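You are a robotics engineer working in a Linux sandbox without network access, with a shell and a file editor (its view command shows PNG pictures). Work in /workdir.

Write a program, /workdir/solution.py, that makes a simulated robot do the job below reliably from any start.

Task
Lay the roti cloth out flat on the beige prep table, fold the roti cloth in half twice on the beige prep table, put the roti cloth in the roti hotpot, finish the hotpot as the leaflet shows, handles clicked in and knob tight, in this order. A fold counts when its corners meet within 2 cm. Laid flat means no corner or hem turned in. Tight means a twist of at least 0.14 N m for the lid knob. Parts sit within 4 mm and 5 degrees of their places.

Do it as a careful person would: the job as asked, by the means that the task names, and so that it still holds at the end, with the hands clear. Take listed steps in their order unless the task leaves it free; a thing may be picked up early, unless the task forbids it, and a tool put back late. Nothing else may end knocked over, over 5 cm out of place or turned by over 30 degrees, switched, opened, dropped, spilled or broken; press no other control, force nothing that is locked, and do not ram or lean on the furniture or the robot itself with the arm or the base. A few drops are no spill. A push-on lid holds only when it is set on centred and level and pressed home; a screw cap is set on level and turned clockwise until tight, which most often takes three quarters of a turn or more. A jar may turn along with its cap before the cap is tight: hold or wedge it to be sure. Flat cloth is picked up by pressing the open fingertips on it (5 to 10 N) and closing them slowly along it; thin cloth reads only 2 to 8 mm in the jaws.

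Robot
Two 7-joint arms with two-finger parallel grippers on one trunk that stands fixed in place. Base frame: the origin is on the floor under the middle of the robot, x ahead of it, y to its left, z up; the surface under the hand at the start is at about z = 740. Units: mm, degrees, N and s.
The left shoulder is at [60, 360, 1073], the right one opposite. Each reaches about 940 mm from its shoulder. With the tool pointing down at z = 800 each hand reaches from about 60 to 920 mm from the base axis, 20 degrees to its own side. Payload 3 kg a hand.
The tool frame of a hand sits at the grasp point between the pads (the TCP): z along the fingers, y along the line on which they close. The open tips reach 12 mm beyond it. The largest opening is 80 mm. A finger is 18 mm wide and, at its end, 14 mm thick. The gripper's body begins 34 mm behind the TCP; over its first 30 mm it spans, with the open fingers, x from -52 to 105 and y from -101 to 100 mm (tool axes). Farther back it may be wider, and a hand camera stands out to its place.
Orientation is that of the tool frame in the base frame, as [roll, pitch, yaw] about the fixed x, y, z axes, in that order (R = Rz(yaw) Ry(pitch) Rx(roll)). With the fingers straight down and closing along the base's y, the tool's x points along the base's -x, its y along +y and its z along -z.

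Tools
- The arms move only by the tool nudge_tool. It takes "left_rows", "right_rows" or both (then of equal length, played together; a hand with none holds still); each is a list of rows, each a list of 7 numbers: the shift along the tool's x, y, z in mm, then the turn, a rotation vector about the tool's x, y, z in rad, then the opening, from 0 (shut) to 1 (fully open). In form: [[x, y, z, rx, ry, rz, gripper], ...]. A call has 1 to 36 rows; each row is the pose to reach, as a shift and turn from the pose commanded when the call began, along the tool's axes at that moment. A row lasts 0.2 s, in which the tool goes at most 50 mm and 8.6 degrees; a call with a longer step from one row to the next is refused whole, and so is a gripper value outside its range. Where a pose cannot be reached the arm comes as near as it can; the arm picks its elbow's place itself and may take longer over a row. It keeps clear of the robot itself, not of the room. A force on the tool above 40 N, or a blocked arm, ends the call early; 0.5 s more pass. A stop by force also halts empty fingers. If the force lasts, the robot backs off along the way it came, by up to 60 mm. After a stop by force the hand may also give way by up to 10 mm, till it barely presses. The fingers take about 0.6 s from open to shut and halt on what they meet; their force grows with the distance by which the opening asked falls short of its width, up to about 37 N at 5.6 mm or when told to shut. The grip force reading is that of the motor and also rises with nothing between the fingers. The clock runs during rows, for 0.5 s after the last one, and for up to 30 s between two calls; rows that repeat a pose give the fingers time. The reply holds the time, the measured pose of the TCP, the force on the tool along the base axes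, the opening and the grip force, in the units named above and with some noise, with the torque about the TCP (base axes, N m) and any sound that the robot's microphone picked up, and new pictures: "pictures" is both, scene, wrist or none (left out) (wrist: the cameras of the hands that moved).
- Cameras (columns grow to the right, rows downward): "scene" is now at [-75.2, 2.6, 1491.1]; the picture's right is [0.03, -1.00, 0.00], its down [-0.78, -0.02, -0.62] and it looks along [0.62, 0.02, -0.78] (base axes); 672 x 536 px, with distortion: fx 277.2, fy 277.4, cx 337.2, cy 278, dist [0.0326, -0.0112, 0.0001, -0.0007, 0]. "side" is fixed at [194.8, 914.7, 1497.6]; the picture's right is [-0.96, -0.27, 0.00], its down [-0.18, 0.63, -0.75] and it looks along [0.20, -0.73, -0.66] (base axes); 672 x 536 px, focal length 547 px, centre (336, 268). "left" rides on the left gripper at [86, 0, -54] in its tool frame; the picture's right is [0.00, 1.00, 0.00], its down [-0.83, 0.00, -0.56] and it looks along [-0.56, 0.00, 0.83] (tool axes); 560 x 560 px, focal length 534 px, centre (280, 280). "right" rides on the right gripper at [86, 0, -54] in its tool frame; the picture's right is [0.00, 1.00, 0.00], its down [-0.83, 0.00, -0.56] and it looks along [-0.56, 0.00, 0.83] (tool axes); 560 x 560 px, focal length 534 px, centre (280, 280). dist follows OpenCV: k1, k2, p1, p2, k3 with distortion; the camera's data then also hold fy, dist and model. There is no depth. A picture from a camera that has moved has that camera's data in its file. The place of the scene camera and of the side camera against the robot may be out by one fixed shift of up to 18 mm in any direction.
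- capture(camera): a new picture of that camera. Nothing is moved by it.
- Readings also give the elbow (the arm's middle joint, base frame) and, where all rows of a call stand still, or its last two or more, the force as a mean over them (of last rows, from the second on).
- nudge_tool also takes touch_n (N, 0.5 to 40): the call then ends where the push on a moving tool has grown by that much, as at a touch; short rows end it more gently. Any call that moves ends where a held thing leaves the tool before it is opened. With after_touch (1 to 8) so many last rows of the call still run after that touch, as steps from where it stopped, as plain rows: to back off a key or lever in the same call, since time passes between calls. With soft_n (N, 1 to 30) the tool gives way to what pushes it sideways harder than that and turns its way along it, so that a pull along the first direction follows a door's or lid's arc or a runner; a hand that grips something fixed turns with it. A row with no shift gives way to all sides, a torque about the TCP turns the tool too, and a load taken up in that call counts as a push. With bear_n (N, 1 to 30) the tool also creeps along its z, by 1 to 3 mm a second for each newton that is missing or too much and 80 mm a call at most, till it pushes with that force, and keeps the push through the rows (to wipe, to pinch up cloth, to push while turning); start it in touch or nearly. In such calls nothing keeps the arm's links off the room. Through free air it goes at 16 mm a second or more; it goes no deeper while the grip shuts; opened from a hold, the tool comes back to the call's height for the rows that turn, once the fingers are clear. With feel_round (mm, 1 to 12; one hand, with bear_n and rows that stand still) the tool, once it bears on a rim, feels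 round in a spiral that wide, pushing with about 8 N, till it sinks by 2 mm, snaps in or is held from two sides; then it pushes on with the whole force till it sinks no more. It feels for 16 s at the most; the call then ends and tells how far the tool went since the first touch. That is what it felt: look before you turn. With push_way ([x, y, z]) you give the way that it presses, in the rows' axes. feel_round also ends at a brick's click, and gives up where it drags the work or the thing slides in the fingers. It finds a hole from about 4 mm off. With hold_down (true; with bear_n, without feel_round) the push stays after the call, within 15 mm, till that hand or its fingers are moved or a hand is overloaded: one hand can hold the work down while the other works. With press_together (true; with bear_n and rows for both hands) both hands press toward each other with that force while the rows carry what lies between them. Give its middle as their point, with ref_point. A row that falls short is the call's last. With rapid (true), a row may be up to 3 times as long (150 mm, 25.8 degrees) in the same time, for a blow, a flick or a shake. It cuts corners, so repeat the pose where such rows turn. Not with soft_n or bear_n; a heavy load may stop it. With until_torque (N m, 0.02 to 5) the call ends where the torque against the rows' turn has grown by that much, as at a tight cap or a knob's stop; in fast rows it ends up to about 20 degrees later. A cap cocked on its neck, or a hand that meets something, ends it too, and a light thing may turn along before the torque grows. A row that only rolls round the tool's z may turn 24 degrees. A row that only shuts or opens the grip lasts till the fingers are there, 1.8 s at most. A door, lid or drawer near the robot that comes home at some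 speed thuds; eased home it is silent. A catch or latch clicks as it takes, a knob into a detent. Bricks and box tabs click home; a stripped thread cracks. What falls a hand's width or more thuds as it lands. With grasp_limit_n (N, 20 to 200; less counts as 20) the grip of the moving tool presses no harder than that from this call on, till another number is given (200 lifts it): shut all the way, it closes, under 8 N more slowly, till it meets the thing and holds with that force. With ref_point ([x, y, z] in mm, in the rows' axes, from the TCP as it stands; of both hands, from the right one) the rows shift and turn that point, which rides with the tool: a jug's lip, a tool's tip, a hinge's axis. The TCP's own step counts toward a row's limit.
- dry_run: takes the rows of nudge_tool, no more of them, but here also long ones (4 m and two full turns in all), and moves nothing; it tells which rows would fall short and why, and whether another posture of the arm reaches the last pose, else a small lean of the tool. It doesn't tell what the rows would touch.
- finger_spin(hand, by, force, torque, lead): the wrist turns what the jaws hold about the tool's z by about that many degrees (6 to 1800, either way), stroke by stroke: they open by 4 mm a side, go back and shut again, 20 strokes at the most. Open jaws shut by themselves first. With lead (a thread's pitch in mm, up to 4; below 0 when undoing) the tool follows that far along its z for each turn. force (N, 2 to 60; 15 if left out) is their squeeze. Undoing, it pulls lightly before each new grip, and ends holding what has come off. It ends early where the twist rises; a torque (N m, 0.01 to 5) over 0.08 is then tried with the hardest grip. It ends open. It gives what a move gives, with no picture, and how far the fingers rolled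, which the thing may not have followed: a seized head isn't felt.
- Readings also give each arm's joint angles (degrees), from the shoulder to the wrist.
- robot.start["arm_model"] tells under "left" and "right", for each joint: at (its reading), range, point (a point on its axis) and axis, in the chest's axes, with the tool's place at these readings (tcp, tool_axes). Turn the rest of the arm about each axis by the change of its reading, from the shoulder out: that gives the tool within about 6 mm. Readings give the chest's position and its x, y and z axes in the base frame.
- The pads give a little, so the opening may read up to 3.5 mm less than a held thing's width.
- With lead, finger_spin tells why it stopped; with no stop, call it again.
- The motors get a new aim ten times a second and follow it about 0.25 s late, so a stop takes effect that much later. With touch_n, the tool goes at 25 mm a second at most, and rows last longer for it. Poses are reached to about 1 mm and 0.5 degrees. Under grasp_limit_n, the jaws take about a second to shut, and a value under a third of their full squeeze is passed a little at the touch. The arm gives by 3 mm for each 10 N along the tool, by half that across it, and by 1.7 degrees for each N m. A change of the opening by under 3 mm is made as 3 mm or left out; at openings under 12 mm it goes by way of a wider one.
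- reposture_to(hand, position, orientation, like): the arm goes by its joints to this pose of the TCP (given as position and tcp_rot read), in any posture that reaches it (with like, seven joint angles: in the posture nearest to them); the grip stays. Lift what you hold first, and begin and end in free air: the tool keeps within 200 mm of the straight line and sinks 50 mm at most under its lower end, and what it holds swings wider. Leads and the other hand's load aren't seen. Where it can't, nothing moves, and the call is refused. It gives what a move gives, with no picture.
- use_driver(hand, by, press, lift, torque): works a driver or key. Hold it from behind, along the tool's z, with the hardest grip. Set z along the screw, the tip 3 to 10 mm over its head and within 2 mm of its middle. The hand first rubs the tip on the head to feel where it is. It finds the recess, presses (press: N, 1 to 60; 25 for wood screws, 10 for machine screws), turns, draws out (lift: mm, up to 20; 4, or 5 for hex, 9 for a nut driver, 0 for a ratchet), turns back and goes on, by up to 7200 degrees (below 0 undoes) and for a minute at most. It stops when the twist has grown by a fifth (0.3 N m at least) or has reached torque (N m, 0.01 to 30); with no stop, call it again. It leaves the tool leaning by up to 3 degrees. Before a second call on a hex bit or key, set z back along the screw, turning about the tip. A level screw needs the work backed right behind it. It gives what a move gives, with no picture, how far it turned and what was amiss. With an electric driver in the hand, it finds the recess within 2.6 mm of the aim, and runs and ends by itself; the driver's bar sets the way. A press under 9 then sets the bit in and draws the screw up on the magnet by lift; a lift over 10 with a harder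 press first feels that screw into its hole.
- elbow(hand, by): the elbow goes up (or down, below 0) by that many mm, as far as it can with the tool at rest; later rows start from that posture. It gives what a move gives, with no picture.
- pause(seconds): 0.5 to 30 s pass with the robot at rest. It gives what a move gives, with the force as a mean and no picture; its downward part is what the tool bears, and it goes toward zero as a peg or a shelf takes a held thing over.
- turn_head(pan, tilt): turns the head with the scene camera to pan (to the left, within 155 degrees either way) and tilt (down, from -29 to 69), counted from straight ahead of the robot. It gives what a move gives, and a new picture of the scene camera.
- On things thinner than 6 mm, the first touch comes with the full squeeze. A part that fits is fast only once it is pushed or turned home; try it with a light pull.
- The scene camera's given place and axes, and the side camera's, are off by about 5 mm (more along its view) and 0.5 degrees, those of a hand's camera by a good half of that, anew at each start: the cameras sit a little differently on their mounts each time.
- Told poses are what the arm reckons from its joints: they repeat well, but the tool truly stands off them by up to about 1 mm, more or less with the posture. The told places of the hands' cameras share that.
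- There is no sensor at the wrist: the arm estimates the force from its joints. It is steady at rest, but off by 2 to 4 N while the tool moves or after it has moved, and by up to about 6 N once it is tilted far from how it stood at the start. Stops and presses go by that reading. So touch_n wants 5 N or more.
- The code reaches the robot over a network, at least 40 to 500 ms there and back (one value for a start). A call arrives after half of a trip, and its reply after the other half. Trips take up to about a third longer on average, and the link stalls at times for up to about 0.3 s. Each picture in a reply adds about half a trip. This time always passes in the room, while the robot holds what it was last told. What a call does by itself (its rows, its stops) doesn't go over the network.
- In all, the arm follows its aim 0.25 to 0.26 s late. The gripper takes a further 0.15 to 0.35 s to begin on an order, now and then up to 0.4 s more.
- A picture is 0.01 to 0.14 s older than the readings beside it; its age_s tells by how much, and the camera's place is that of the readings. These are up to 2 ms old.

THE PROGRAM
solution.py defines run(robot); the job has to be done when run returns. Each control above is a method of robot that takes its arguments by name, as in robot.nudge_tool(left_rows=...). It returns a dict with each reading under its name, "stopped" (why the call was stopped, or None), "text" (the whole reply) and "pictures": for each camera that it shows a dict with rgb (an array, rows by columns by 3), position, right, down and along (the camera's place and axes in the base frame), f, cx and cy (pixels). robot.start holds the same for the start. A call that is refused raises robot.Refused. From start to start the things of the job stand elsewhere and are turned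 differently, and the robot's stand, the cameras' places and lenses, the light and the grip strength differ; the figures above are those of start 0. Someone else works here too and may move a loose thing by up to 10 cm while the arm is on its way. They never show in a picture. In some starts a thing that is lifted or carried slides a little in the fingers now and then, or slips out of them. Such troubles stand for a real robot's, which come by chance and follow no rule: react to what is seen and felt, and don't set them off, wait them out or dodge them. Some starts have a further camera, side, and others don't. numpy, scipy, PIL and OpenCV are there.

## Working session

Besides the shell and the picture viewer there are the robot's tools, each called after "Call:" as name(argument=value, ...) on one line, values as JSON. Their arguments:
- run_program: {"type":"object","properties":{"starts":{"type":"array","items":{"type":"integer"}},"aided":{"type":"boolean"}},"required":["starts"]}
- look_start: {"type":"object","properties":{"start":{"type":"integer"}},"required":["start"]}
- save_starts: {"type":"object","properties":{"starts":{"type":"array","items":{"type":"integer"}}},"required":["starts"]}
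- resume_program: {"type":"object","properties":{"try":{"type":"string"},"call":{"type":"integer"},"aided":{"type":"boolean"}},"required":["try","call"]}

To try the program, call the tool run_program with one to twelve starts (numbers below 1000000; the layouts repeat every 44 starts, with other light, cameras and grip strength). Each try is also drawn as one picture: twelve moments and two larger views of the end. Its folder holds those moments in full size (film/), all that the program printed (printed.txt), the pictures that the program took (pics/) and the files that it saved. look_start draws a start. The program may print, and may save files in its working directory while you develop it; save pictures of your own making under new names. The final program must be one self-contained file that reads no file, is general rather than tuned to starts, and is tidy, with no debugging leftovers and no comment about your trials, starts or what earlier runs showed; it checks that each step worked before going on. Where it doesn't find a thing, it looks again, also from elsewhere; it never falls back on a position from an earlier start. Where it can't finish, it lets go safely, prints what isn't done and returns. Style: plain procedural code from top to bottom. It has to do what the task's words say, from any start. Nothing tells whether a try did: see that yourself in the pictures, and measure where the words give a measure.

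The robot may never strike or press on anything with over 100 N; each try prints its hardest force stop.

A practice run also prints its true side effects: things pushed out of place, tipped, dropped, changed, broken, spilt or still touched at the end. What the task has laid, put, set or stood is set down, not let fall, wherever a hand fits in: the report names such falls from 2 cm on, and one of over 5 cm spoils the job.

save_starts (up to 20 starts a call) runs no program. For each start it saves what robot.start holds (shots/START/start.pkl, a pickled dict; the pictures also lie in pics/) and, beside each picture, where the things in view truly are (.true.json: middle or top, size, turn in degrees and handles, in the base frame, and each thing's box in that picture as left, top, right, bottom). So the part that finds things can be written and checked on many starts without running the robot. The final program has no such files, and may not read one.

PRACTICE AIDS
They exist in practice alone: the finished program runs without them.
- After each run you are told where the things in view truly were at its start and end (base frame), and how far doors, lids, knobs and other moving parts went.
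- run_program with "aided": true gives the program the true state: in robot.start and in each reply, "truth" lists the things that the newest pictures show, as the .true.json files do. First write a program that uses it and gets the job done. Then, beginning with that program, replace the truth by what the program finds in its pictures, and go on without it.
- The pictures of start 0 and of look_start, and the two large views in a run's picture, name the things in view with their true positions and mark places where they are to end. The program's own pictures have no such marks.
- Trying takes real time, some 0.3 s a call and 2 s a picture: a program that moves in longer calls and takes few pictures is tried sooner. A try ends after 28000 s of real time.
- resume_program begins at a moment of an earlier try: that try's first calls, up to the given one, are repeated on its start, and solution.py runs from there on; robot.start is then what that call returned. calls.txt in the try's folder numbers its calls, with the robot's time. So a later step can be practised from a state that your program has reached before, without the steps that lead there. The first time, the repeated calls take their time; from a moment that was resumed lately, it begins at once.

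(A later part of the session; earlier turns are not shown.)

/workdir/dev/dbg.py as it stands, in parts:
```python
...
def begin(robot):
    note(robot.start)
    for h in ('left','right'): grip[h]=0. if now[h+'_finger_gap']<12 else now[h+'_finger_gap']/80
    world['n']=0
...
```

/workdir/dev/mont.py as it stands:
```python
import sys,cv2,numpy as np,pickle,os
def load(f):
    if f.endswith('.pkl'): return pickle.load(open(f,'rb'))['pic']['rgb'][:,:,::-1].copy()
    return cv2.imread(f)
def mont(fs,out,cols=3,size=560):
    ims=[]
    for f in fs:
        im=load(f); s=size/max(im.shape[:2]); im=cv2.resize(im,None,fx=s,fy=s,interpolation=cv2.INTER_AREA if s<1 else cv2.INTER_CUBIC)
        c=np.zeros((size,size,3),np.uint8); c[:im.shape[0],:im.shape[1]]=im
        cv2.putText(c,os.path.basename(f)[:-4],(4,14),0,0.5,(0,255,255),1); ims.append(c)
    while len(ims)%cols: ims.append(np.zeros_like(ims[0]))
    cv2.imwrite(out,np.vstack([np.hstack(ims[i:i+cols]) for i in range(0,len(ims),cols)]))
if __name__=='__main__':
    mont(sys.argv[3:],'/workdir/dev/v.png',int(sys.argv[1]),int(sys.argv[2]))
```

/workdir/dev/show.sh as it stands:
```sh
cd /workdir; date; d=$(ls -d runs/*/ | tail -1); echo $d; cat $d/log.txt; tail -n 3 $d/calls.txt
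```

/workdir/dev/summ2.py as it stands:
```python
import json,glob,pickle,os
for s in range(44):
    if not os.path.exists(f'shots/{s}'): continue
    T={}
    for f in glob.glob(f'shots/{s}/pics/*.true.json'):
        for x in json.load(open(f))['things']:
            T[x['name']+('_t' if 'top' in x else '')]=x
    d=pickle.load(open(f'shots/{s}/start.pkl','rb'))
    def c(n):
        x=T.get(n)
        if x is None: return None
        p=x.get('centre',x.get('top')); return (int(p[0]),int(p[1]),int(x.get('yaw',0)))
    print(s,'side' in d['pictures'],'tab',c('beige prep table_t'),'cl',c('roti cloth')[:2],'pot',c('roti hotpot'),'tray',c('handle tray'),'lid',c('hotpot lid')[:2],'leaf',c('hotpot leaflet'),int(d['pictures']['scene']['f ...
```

View /workdir/dev/v.png

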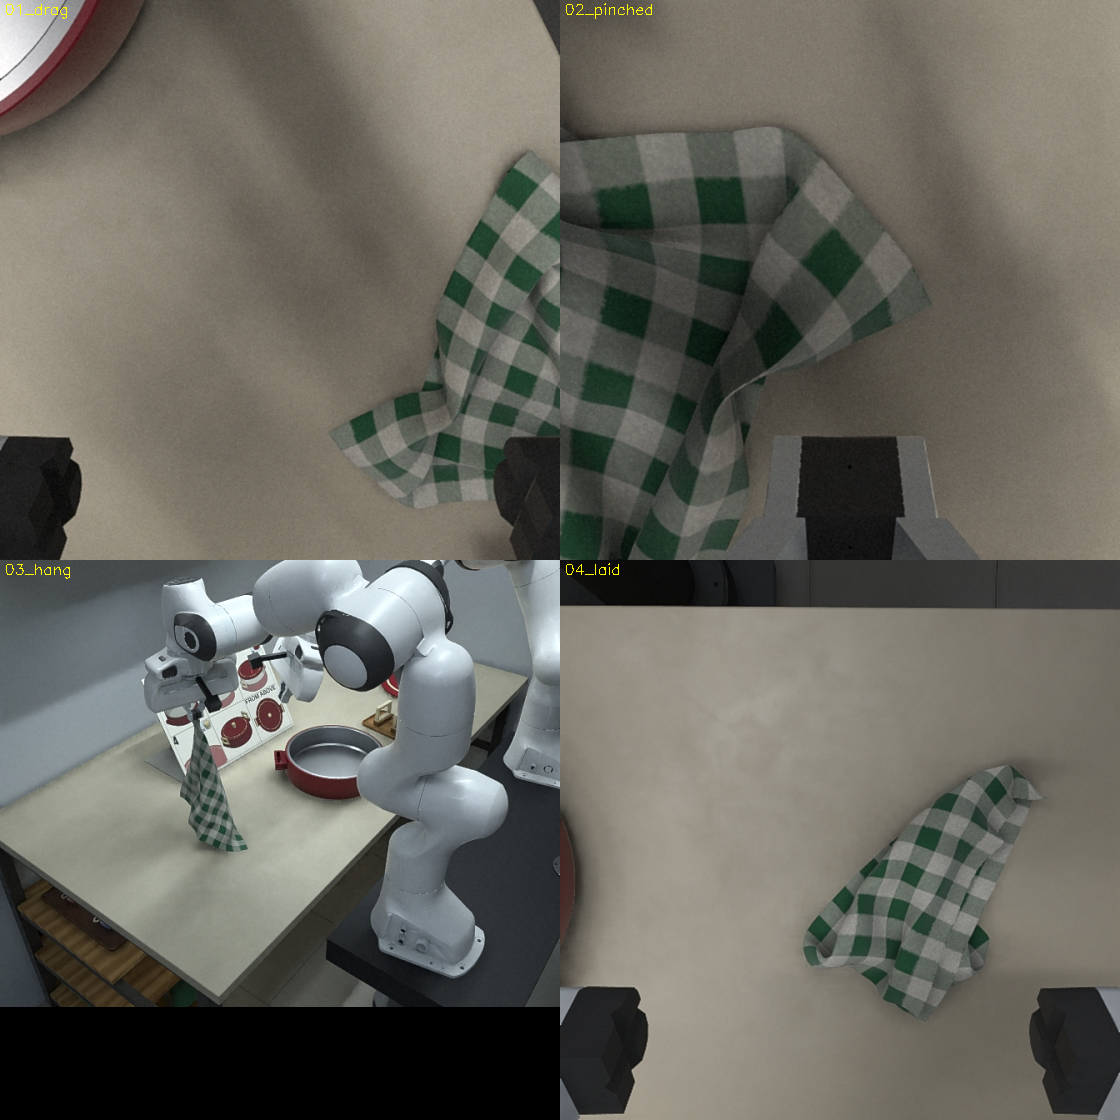

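```bash
cd /workdir; sed -i "s|else now\[h+'_finger_gap'\]/80|else min(1.,now[h+'_finger_gap']/80)|" dev/dbg.py; cat dev/lib1.py dev/dbg.py dev/e8.py > solution.py; sed -i 's|^cd /workdir; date;|cd /workdir; rm -f dev/v.png; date;|' dev/show.sh
```

```text
(no output)
```

Call:
run_program(starts=[5], aided=true)

```text
start 5: the program ran to its end; ended at 51 s after 20 calls; force stops 0; side effects: none; picture: runs/016_start5/film.png
truly, at the start (base frame, mm): roti cloth middle [552.0, 181.0, 753.0], its own corners [[446.0, 172.0, 741.0], [514.0, 250.0, 741.0], [675.0, 265.0, 741.0], [617.0, 69.0, 741.0]], 39% lying open; beige prep table top [645.0, -130.0, 740.0], turned -90.0 degrees; roti hotpot top [472.0, -30.0, 752.0], turned -146.0 degrees; roti hotpot middle [472.0, -30.0, 775.0], turned -146.0 degrees; hotpot lid middle [459.0, -643.0, 758.0], turned -175.0 degrees; lid knob middle [399.0, -344.0, 758.0], turned -97.0 degrees; hotpot handle middle [446.0, -349.0, 778.0], turned -97.0 degrees; hotpot handle middle [510.0, -356.0, 778.0], turned -97.0 degrees; handle tray middle [458.0, -350.0, 750.0], turned -97.0 degrees; hotpot leaflet middle [804.0, 44.0, 873.0], turned -90.0 degrees
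truly, at the end (base frame, mm): roti cloth middle [428.0, 274.0, 749.0], its own corners [[447.0, 148.0, 748.0], [481.0, 290.0, 741.0], [503.0, 250.0, 753.0], [319.0, 284.0, 744.0]], 47% lying open; beige prep table top [645.0, -130.0, 740.0], turned -90.0 degrees; roti hotpot top [472.0, -30.0, 752.0], turned -146.0 degrees; roti hotpot middle [472.0, -30.0, 775.0], turned -146.0 degrees; hotpot lid middle [459.0, -643.0, 758.0], turned -175.0 degrees; lid knob middle [399.0, -344.0, 758.0], turned -97.0 degrees; hotpot handle middle [446.0, -349.0, 778.0], turned -97.0 degrees; hotpot handle middle [510.0, -356.0, 778.0], turned -97.0 degrees; handle tray middle [458.0, -350.0, 750.0], turned -97.0 degrees; hotpot leaflet middle [804.0, 44.0, 873.0], turned -90.0 degrees
```

```bash
cd /workdir; . dev/show.sh; python3 dev/mont.py 3 450 $d/*.pkl
```

```text
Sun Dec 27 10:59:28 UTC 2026
runs/016_start5/
pinched 3.5s t=12.8 l [660.1, 230.9, 754.4, -0.2, -0.4, -0.2] F=[-0.4, 0.2, 8.4] gap=0.0 gf=24.5
left off by 4.7 [638.4, 306.1, 760.7, -79.8, 0.2, -0.2] [640.0, 305.0, 765.0, -80.0, 0.0, 0.0] []
 t=17.6 l [638.4, 306.1, 760.7, -79.8, 0.2, -0.2] F=[-0.7, -1.3, 0.1] gap=0.0 gf=24.3
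 cloth [[446, 172, 741], [512, 251, 741], [675, 278, 741], [636, 77, 741]] top 781.0 open 0.4
pinched 3.7s t=26.8 r [622.8, 111.9, 753.3, 221.9, 0.2, 0.4] F=[-1.2, -0.9, 9.6] gap=2.1 gf=30.6
right off by 5.2 [622.4, 110.9, 898.2, 222.0, -0.1, 0.1] [622.8, 111.9, 903.3, 221.9, 0.2, 0.4] []
 t=32.5 l [601.7, 431.7, 1032.1, -90.0, 0.0, 0.0] F=[0.5, 0.0, 0.6] gap=0.0 gf=23.6
 t=32.5 r [551.0, 234.3, 1033.0, 250.0, 15.1, 0.2] F=[-2.7, -0.1, -0.2] gap=2.1 gf=31.0
hang cloth [[504, 188, 795], [489, 278, 741], [569, 236, 827], [567, 230, 1001]] top 1038.0 open 0.17
 t=37.5 l [347.3, 494.5, 760.9, -90.0, -0.1, 0.0] F=[1.6, 0.2, 0.4] gap=0.0 gf=24.1
 t=37.5 r [299.3, 300.2, 761.1, 250.0, 0.0, -0.2] F=[-1.1, -1.7, 2.5] gap=2.1 gf=30.6
laid cloth [[447, 148, 748], [481, 290, 741], [503, 250, 753], [319, 284, 744]] top 781.0 open 0.47
18 45.4 s nudge_tool
19 49.9 s nudge_tool
20 50.3 s capture
```

View /workdir/dev/v.png

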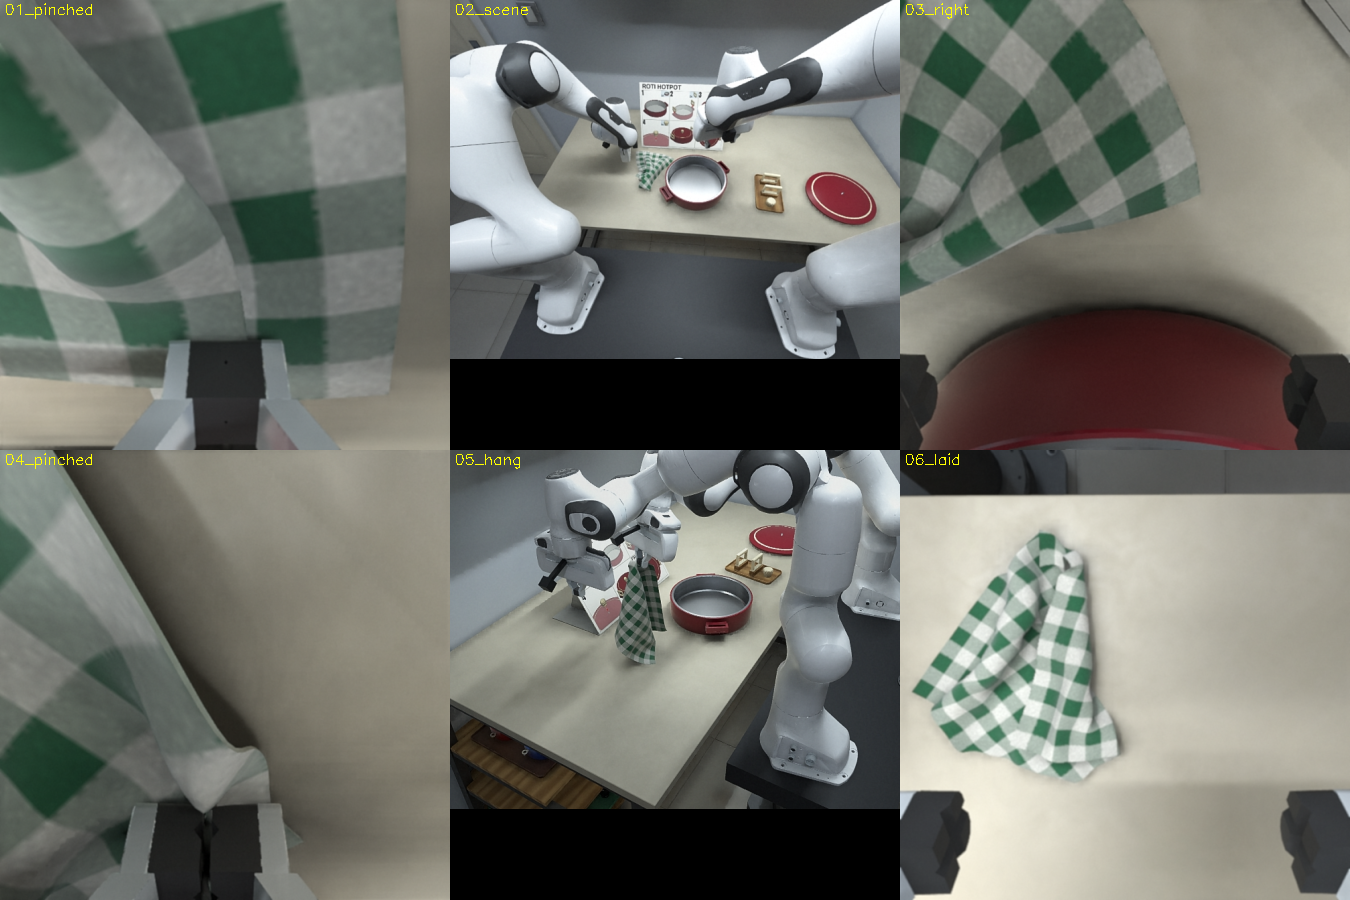

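```bash
cd /workdir; ls; ls dev runs; cat dev/lib1.py; cat dev/dbg.py
```

```text
dev
pics
runs
shots
solution.py
start0
dev:
dbg.py
e1.py
e2.py
e3.py
e4.py
e5.py
e6.py
e7.py
e8.py
lib0.py
lib1.py
m0.png
m12.png
m24.png
m36.png
mont.py
show.sh
summ.py
summ2.py
v.png
v2.png
vis.py

runs:
002_start1
004_start0
005_start0
006_start0
006_start1
006_start2
006_start4
006_start5
006_start6
007_start1
007_start10
007_start11
007_start16
007_start2
007_start3
007_start4
007_start5
007_start6
007_start7
007_start8
007_start9
008_start5
009_start8
010_start8
011_start0
012_start8
013_start8
014_start8
015_start5
016_start5
import numpy as np
import cv2
from scipy.spatial.transform import Rotation

TABLE = 740.0
TIP = 12.0
SHOULDER = {"left": np.array([60.0, 360.0, 1073.0]), "right": np.array([60.0, -360.0, 1073.0])}
YAW_MIDDLE = {"left": -45.0, "right": 45.0}
CAMERA_AT = np.array([86.0, 0.0, -54.0])
CAMERA_ALONG = np.array([-0.5616, 0.0, 0.8274])
FLIP = np.diag([-1.0, 1.0, -1.0])
now = {}
grip = {}
world = {}

def unit(v):
    v = np.asarray(v, float)
    return v / max(np.linalg.norm(v), 1e-9)
def heading(v):
    return float(np.degrees(np.arctan2(v[1], v[0])))
def toward(angle):
    return np.array([np.cos(np.radians(angle)), np.sin(np.radians(angle))])
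def wrap(angle, period=360.0):
    return (angle + period / 2) % period - period / 2
def axes(pose):
    return Rotation.from_euler("ZYX", pose[3:6], degrees=True).as_matrix() @ FLIP
def wrist_yaw(hand, place, yaw):
    middle = heading(np.asarray(place[:2]) - SHOULDER[hand][:2]) + YAW_MIDDLE[hand]
    return middle + wrap(yaw - middle)
def make_pose(hand, place, z, yaw, tilt=0.0, roll=0.0):
    return np.array([place[0], place[1], z, wrist_yaw(hand, place, yaw), tilt, roll])
def tip_pose(hand, place, height, yaw, tilt=0.0, roll=0.0):
    pose = make_pose(hand, place, TABLE + height + 7 * abs(np.sin(np.radians(tilt))), yaw, tilt, roll)
    pose[:3] -= TIP * axes(pose)[:, 2]
    return pose
def camera_pose(hand, target, distance, yaw, tilt):
    pose = make_pose(hand, target, target[2], yaw, tilt)
    pose[:3] -= axes(pose) @ (CAMERA_AT + distance * CAMERA_ALONG)
    pose[3] = wrist_yaw(hand, pose, yaw)
    return pose
def pose_of(hand):
    matrix = Rotation.from_euler("xyz", now[hand + "_tcp_rot"], degrees=True).as_matrix()
    place = now[hand + "_position"]
    return make_pose(hand, place, place[2], *Rotation.from_matrix(matrix @ FLIP).as_euler("ZYX", degrees=True))
def shifted(pose, x=0.0, y=0.0, z=0.0):
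    return pose + np.array([x, y, z, 0, 0, 0])
def at_height(pose, z):
    return shifted(pose, z=z - pose[2])
def note(reply):
    now.update(reply)
    return reply
def move(robot, paths, step=45.0, hold=0, gaps=None, **options):
    paths = {hand: np.vstack([pose_of(hand), path]) for hand, path in paths.items()}
    legs = np.max([np.maximum(np.linalg.norm(np.diff(p[:, :3], axis=0), axis=1) / step,
                              np.linalg.norm(np.diff(p[:, 3:], axis=0), axis=1) / 7.5) for p in paths.values()], axis=0)
    marks = np.concatenate([[0], np.cumsum(np.ceil(legs + 1e-6))])
    ticks = np.arange(1, marks[-1] + 1)
    if legs[-1] > 1:
        ticks = np.insert(ticks, len(ticks) - 1, marks[-1] - 0.25)
    ticks = np.concatenate([ticks, np.full(hold, marks[-1])])
    for hand, gap in (gaps or {}).items():
        grip[hand] = gap / 80.0
    tracks = {hand: np.array([np.interp(ticks, marks, column) for column in path.T]).T for hand, path in paths.items()}
    base = {hand: path[0] for hand, path in paths.items()}
    for first in range(0, len(ticks), 36):
        rows = {}
        for hand, track in tracks.items():
            frame = axes(base[hand])
            rows[hand + "_rows"] = [(frame.T @ (p[:3] - base[hand][:3])).tolist()
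                                    + Rotation.from_matrix(frame.T @ axes(p)).as_rotvec().tolist() + [grip[hand]]
                                    for p in track[first:first + 36]]
            base[hand] = track[first:first + 36][-1]
        if note(robot.nudge_tool(**rows, **options))["stopped"]:
            print('stopped:', now['stopped'])
            return False
    for hand in paths:
        e = np.linalg.norm(pose_of(hand)[:3] - paths[hand][-1][:3])
        if e > 4: print(hand, 'off by', round(e, 1), pose_of(hand).round(1).tolist(), paths[hand][-1].round(1).tolist(), [l for l in now['text'].split('\n') if 'reach' in l])
    return True
def nudge(robot, hand, rows, **options):
    grip[hand] = float(rows[-1][6])
    return note(robot.nudge_tool(**{hand + "_rows": np.asarray(rows, float).tolist()}, **options))
def still(gap, count=1):
    return [[0, 0, 0, 0, 0, 0, gap / 80.0]] * count
import pickle, builtins
def print(*a,**k):
    with open('log.txt','a') as f: builtins.print(*a,file=f,**k)
def begin(robot):
    note(robot.start)
    for h in ('left','right'): grip[h]=0. if now[h+'_finger_gap']<12 else min(1.,now[h+'_finger_gap']/80)
    world['n']=0
def snap(robot,c,name=None):
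    r=note(robot.capture(camera=c)); p=r['pictures'][c]
    world['n']+=1
    pickle.dump({'pic':p,'truth':r.get('truth'),'last':{k:v for k,v in now.items() if k not in('pictures','text','truth')}},open(f'{world["n"]:02d}_{name or c}.pkl','wb'))
    return p
def truth(name,key='centre'):
    return [t for t in now['truth'] if t['name']==name and key in t]
def st(h,tag=''):
    print(f"{tag} t={now['time_s']} {h[0]} {pose_of(h).round(1).tolist()} F={now[h+'_ft_force']} gap={now[h+'_finger_gap']} gf={now[h+'_grasp_force']}")
def cl(tag=''):
    t=truth('roti cloth')
    if t: t=t[0]; print(tag,'cloth',np.array(t['own_corners']).astype(int).tolist(),'top',t['top_z'],'open',t['lies_open'])
    return t
def pinch(robot,h,xy,yaw,tilt=0,gap=30,n=8,bear=7):
    p=tip_pose(h,xy,5,yaw,tilt)
    move(robot,{h:[at_height(p,max(min(pose_of(h)[2],900),800)),p]},gaps={h:gap})
    t=now['time_s']
    kw={'push_way':(axes(p).T@[0,0,-1.]).tolist()} if tilt else {}
    nudge(robot,h,still(gap,2)+[still(gap*(1-(k+1)/n))[0] for k in range(n)]+still(0,2),bear_n=bear,**kw)
    st(h,f'pinched {now["time_s"]-t:.1f}s')
def over(robot,h,c,name,dist=450,yaw=0,tilt=30):
    move(robot,{h:[at_height(pose_of(h),max(pose_of(h)[2],830)),camera_pose(h,[c[0],c[1],740],dist,yaw,tilt)]},gaps={h:80}); snap(robot,h,name); return cl(name)
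```

```bash
cd /workdir; cat dev/e8.py; cat dev/vis.py; cat dev/show.sh; cat dev/mont.py; cat shots/5/pics/000_scene.true.json | head -120
```

```text
def run(robot):
    begin(robot)
    move(robot,{'right':[make_pose('right',[480,-100],1000,200,0)]})
    pinch(robot,'left',np.array([675,265])+[-16,-33],0,gap=40,bear=9)
    snap(robot,'left','pinched')
    move(robot,{'left':[shifted(pose_of('left'),z=8),make_pose('left',[640,295],765,0),make_pose('left',[640,305],765,-80)]},step=20); st('left')
    snap(robot,'scene'); c=cl()
    C=np.array(c['own_corners'][3][:2])
    move(robot,{'right':[make_pose('right',C+[-15,32],850,222,0)]})
    snap(robot,'right')
    pinch(robot,'right',C+np.array([-15,34]),222,0,gap=40,bear=9)
    snap(robot,'right','pinched')
    u=unit([-1,.25]); v=unit([.25,1])
    S=np.array([300.,300]); 
    def both(s,h,span,tl=0): return {'right':tip_pose('right',S-u*s,h,250,tl),'left':tip_pose('left',S-u*s+v*span,h,-90,0)}
    def path(*ws): return {h:[w[h] for w in ws] for h in ('left','right')}
    move(robot,{h:[shifted(pose_of(h),z=150)] for h in ('left','right')},step=30)
    move(robot,path(both(260,280,195,15),both(260,280,200,15)),step=30,hold=2); st('left'); st('right')
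    snap(robot,'side','hang');cl('hang')
    move(robot,path(both(260,240,200,15),both(20,25,200,0),both(0,8,200,0)),step=25); st('left'); st('right')
    move(robot,path(both(0,8,200,0)),gaps={'left':30,'right':30},hold=2)
    move(robot,path(both(0,80,200,0)))
    move(robot,{'right':[make_pose('right',[400,-50],1000,200,0)]})
    over(robot,'left',S-u*110+v*100,'laid')
import numpy as np, cv2, pickle, glob, os, sys
def project(p,P):
    P=np.asarray(P,float)-p['position']; z=P@p['along']; x=P@p['right']/z; y=P@p['down']/z
    if 'dist' in p:
        k1,k2,p1,p2,k3=p['dist']; r=x*x+y*y; g=1+k1*r+k2*r*r+k3*r**3
        x,y=x*g+2*p1*x*y+p2*(r+2*x*x),y*g+p1*(r+2*y*y)+2*p2*x*y
    return np.stack([p['cx']+p['f']*x,p['cy']+p.get('fy',p['f'])*y],-1)
def top(p,c,half=200,s=1.,z=742):
    n=int(2*half*s); a=half-(np.arange(n)+.5)/s
    X,Y=np.meshgrid(c[0]+a,c[1]+a,indexing='ij')
    uv=(project(p,np.stack([X,Y,np.full_like(X,z)],-1))-.5).astype(np.float32)
    return cv2.remap(p['rgb'],uv[...,0],uv[...,1],cv2.INTER_CUBIC)[:,:,::-1].copy()
def clothview(f,half=200,s=1.):
    d=pickle.load(open(f,'rb')); t=[t for t in (d.get('truth') or []) if t['name']=='roti cloth']
    p=d['pic']
    if t: c=t[0]['centre']
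    else: c=p['position']+p['along']*(742-p['position'][2])/p['along'][2]
    im=top(p,c,half,s)
    if t:
        for i,k in enumerate(t[0]['own_corners']):
            q=p['position']+(np.array(k)-p['position'])*(742-p['position'][2])/(k[2]-p['position'][2])
            u=(int((half-(q[1]-c[1]))*s),int((half-(q[0]-c[0]))*s))
            cv2.circle(im,u,3,(0,0,255),1); cv2.putText(im,f'{i}'+(f'+{int(k[2]-741)}' if k[2]>743 else ''),(u[0]+4,u[1]-4),0,.45,(0,0,255),1)
        cv2.putText(im,f"{t[0].get('lies_open')}",(4,30),0,.45,(0,255,255),1)
    cv2.putText(im,f.split('/')[-2].split('_')[-1]+' '+os.path.basename(f)[:-4],(4,14),0,.45,(0,255,255),1)
    return im
def grid(ims,cols,out='/workdir/dev/v.png'):
    ims=list(ims)
    while len(ims)%cols: ims.append(np.zeros_like(ims[0]))
    cv2.imwrite(out,np.vstack([np.hstack(ims[i:i+cols]) for i in range(0,len(ims),cols)]))
if __name__=='__main__':
    grid([clothview(f,int(sys.argv[2]),float(sys.argv[3])) for f in sys.argv[4:]],int(sys.argv[1]))
cd /workdir; rm -f dev/v.png; date; d=$(ls -d runs/*/ | tail -1); echo $d; cat $d/log.txt; tail -n 3 $d/calls.txt
import sys,cv2,numpy as np,pickle,os
def load(f):
    if f.endswith('.pkl'): return pickle.load(open(f,'rb'))['pic']['rgb'][:,:,::-1].copy()
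    return cv2.imread(f)
def mont(fs,out,cols=3,size=560):
    ims=[]
    for f in fs:
        im=load(f); s=size/max(im.shape[:2]); im=cv2.resize(im,None,fx=s,fy=s,interpolation=cv2.INTER_AREA if s<1 else cv2.INTER_CUBIC)
        c=np.zeros((size,size,3),np.uint8); c[:im.shape[0],:im.shape[1]]=im
        cv2.putText(c,os.path.basename(f)[:-4],(4,14),0,0.5,(0,255,255),1); ims.append(c)
    while len(ims)%cols: ims.append(np.zeros_like(ims[0]))
    cv2.imwrite(out,np.vstack([np.hstack(ims[i:i+cols]) for i in range(0,len(ims),cols)]))
if __name__=='__main__':
    mont(sys.argv[3:],'/workdir/dev/v.png',int(sys.argv[1]),int(sys.argv[2]))
{"time_s": 0.0, "things": [{"name": "roti cloth", "centre": [552.0, 181.0, 753.0], "corners": [[424.0, 172.0, 757.0], [617.0, 69.0, 741.0], [675.0, 265.0, 741.0], [514.0, 250.0, 741.0]], "top_z": 781.0, "own_corners": [[446.0, 172.0, 741.0], [514.0, 250.0, 741.0], [675.0, 265.0, 741.0], [617.0, 69.0, 741.0]], "lies_open": 0.39, "box": [277, 222, 336, 285]}, {"name": "beige prep table", "top": [645.0, -130.0, 740.0], "size": [1580.0, 780.0], "yaw": -90.0}, {"name": "roti hotpot", "top": [472.0, -30.0, 752.0], "size": [176.0, 176.0], "yaw": -146.0}, {"name": "roti hotpot", "centre": [472.0, -30.0, 775.0], "size": [264.0, 320.0, 70.0], "yaw": -146.0, "tilt": 0, "foot_top_z": [740.0, 810.0], "box": [313, 231, 418, 315]}, {"name": "hotpot lid", "centre": [459.0, -643.0, 758.0], "size": [264.0, 264.0, 36.0], "yaw": -175.0, "tilt": 0, "foot_top_z": [740.0, 776.0], "box": [530, 256, 637, 336]}, {"name": "lid knob", "centre": [399.0, -344.0, 758.0], "size": [36.0, 36.0, 29.0], "yaw": -97.0, "tilt": 0, "foot_top_z": [744.0, 773.0], "box": [471, 294, 487, 309]}, {"name": "hotpot handle", "centre": [446.0, -349.0, 778.0], "size": [68.0, 14.0, 62.0], "yaw":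 -97.0, "tilt": 0, "foot_top_z": [747.0, 809.0], "box": [465, 276, 497, 291]}, {"name": "hotpot handle", "centre": [510.0, -356.0, 778.0], "size": [68.0, 14.0, 62.0], "yaw": -97.0, "tilt": 0, "foot_top_z": [747.0, 809.0], "box": [464, 257, 494, 274]}, {"name": "handle tray", "centre": [458.0, -350.0, 750.0], "size": [110.0, 190.0, 21.0], "yaw": -97.0, "tilt": 0, "foot_top_z": [740.0, 761.0], "box": [455, 260, 499, 318]}, {"name": "hotpot leaflet", "centre": [804.0, 44.0, 873.0], "size": [420.0, 193.0, 265.0], "yaw": -90.0, "tilt": 0, "foot_top_z": [740.0, 1005.0], "box": [284, 124, 420, 226]}]}
```

View /workdir/start0/pics/000_scene.png

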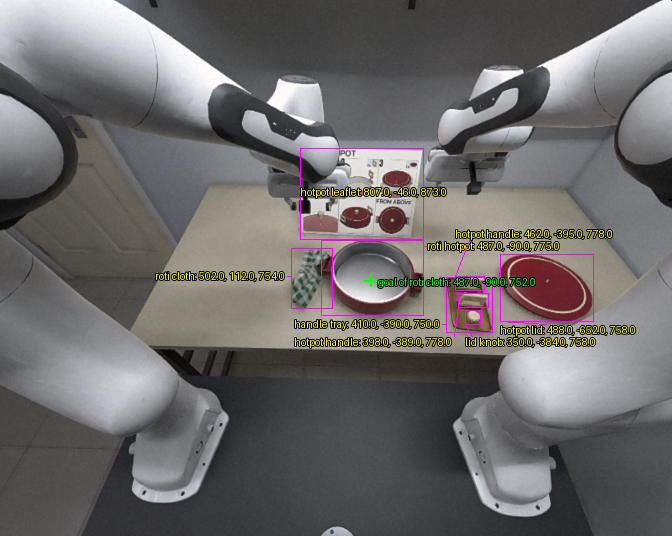

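View /workdir/start0/pics/000_side.png

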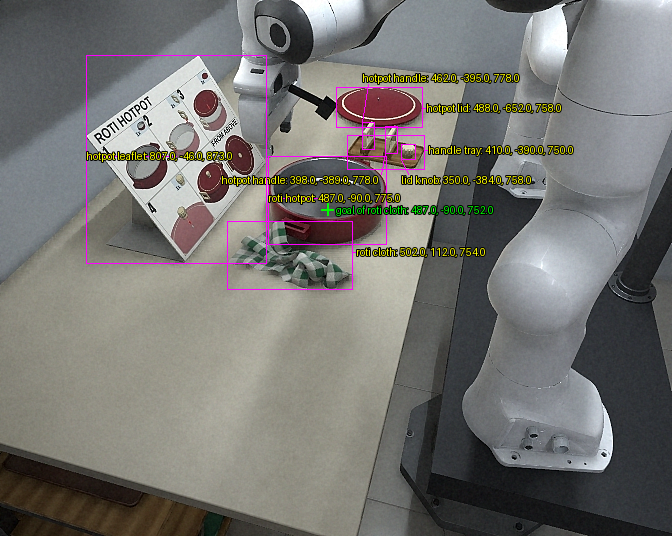

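```bash
cd /workdir; python dev/vis.py 4 200 1 runs/007_start{1,2,3,4,5,6,7,8,9,10,11,16}/01_cloth.pkl; python dev/summ2.py | head -60
```

```text
0 True tab (645, -180, -90) cl (502, 112) pot (487, -90, 168) tray (410, -390, -96) lid (488, -652) leaf (807, -46, -92) 277 533 
1 True tab (745, -180, -90) cl (619, 146) pot (572, -145, -91) tray (506, -397, -90) lid (613, -685) leaf (888, 20, -85) 265 533 
2 True tab (645, -180, -90) cl (456, 64) pot (498, -133, -164) tray (445, -400, -90) lid (427, -714) leaf (811, -6, -87) 327 533 
3 True tab (795, -130, -90) cl (624, 142) pot (611, -30, -100) tray (568, -298, -99) lid (685, -647) leaf None 328 533 
4 True tab (645, -180, -90) cl (416, 126) pot (454, -100, 91) tray (442, -351, -72) lid (473, -692) leaf (803, -31, -76) 320 533 {'mould tray'}
5 True tab (645, -130, -90) cl (552, 181) pot (472, -30, -146) tray (458, -350, -97) lid (459, -643) leaf (804, 44, -90) 302 533 
6 True tab (645, -30, -90) cl (505, 249) pot (486, 68, 100) tray (403, -219, -96) lid (400, -535) leaf (809, 116, -83) 291 533 
7 True tab (745, -80, -90) cl (613, 219) pot (547, -14, -6) tray (529, -279, -89) lid (605, -573) leaf (853, 91, -98) 295 533 
8 True tab (645, -80, -90) cl (398, 225) pot (469, 8, 131) tray (442, -291, -97) lid (517, -590) leaf (806, 83, -94) 268 533 
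9 True tab (645, -80, -90) cl (486, 201) pot (432, -3, -126) tray (456, -285, -86) lid (489, -641) leaf (754, 54, -90) 279 533 
10 True tab (695, -130, -90) cl (548, 149) pot (540, -53, -99) tray (472, -352, -87) lid (486, -624) leaf None 316 533 
11 True tab (795, -130, -90) cl (599, 141) pot (607, -68, -82) tray (552, -307, -79) lid (667, -611) leaf (952, 53, -81) 342 533 
12 True tab (695, -130, -90) cl (462, 198) pot (531, -64, 64) tray (488, -343, -80) lid (551, -644) leaf (859, 13, -94) 306 533 
13 True tab (745, -80, -90) cl (597, 242) pot (525, 4, -156) tray (553, -286, -89) lid (570, -635) leaf (877, 91, -75) 274 533 
14 True tab (695, -180, -90) cl (462, 83) pot (531, -106, 132) tray (495, -400, -90) lid (530, -650) leaf None 336 533 
15 True tab (645, -180, -90) cl (447, 116) pot (485, -134, 78) tray (416, -385, -81) lid (392, -677) leaf (811, -12, -98) 297 533 
16 True tab (795, -80, -90) cl (696, 237) pot (617, 20, 145) tray (596, -298, -90) lid (625, -594) leaf None 269 533 
17 True tab (645, -230, -90) cl (489, 65) pot (491, -150, -173) tray (426, -417, -88) lid (454, -727) leaf (787, -11, -86) 265 533 
18 True tab (645, -30, -90) cl (453, 283) pot (474, 43, 133) tray (418, -243, -89) lid (470, -539) leaf (809, 129, -92) 307 533 
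19 True tab (645, -130, -90) cl (466, 204) pot (434, -55, -95) tray (422, -319, -116) lid (457, -641) leaf (809, 74, -99) 309 533 
20 True tab (795, -130, -90) cl (582, 149) pot (620, -54, 111) tray (574, -343, -95) lid (565, -646) leaf (957, 45, -86) 274 533 
21 True tab (645, -80, -90) cl (458, 168) pot (467, -30, 120) tray (445, -300, -90) lid (533, -606) leaf (788, 112, -90) 338 533 
22 True tab (795, -230, -90) cl (590, 42) pot (631, -157, -98) tray (568, -416, -91) lid (558, -669) leaf None 290 533 
23 True tab None cl (531, 155) pot (548, -54, 108) tray (491, -349, -83) lid (563, -615) leaf (855, 30, -90) 309 533 
24 True tab (745, -180, -90) cl (560, 74) pot (588, -93, -32) tray (538, -400, -94) lid (603, -690) leaf (914, -20, -90) 318 533 
25 True tab (645, -130, -90) cl (500, 176) pot (474, -60, 58) tray (405, -356, -94) lid (532, -637) leaf (793, 13, -90) 316 533 
26 True tab (745, -130, -90) cl (572, 200) pot (541, -89, -96) tray (547, -315, -92) lid (528, -631) leaf (875, 14, -90) 285 533 
27 True tab (695, -130, -90) cl (463, 150) pot (539, -95, -80) tray (491, -353, -96) lid (485, -627) leaf (859, 72, -95) 318 533 
28 True tab (695, -80, -90) cl (484, 236) pot (502, -6, -166) tray (458, -279, -79) lid (455, -542) leaf (829, 67, -79) 261 533 
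29 True tab (695, -230, -90) cl (490, 109) pot (567, -166, -91) tray (476, -403, -88) lid (501, -714) leaf (843, -47, -90) 259 533 
30 True tab (695, -80, -90) cl (517, 200) pot (453, -4, 58) tray (461, -295, -97) lid (460, -595) leaf (853, 91, -82) 318 533 
31 True tab (645, -180, -90) cl (516, 111) pot (488, -104, 8) tray (438, -373, -99) lid (495, -682) leaf (810, -64, -93) 263 533 
32 True tab (795, -130, -90) cl (697, 165) pot (667, -51, -86) tray (602, -323, -83) lid (585, -628) leaf None 293 533 
33 True tab None cl (645, 76) pot (631, -113, -132) tray (589, -405, -88) lid (660, -676) leaf None 335 533 
34 True tab (645, -30, -90) cl (438, 228) pot (485, 61, 133) tray (408, -252, -89) lid (503, -521) leaf (813, 127, -92) 306 533 
35 True tab (695, -180, -90) cl (534, 112) pot (546, -131, 76) tray (489, -392, -92) lid (579, -736) leaf (862, 8, -87) 290 533 
36 True tab (745, -180, -90) cl (602, 103) pot (526, -117, 118) tray (523, -391, -94) lid (613, -673) leaf (876, -28, -97) 323 533 
37 True tab (745, -180, -90) cl (534, 114) pot (504, -86, -121) tray (513, -402, -86) lid (645, -679) leaf None 305 533 
38 True tab (695, -80, -90) cl (502, 194) pot (527, -1, 62) tray (481, -291, -95) lid (550, -531) leaf (856, 67, -89) 297 533 
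39 True tab (695, -130, -90) cl (529, 172) pot (499, -34, 157) tray (497, -327, -90) lid (571, -613) leaf (857, 47, -79) 302 533 
```

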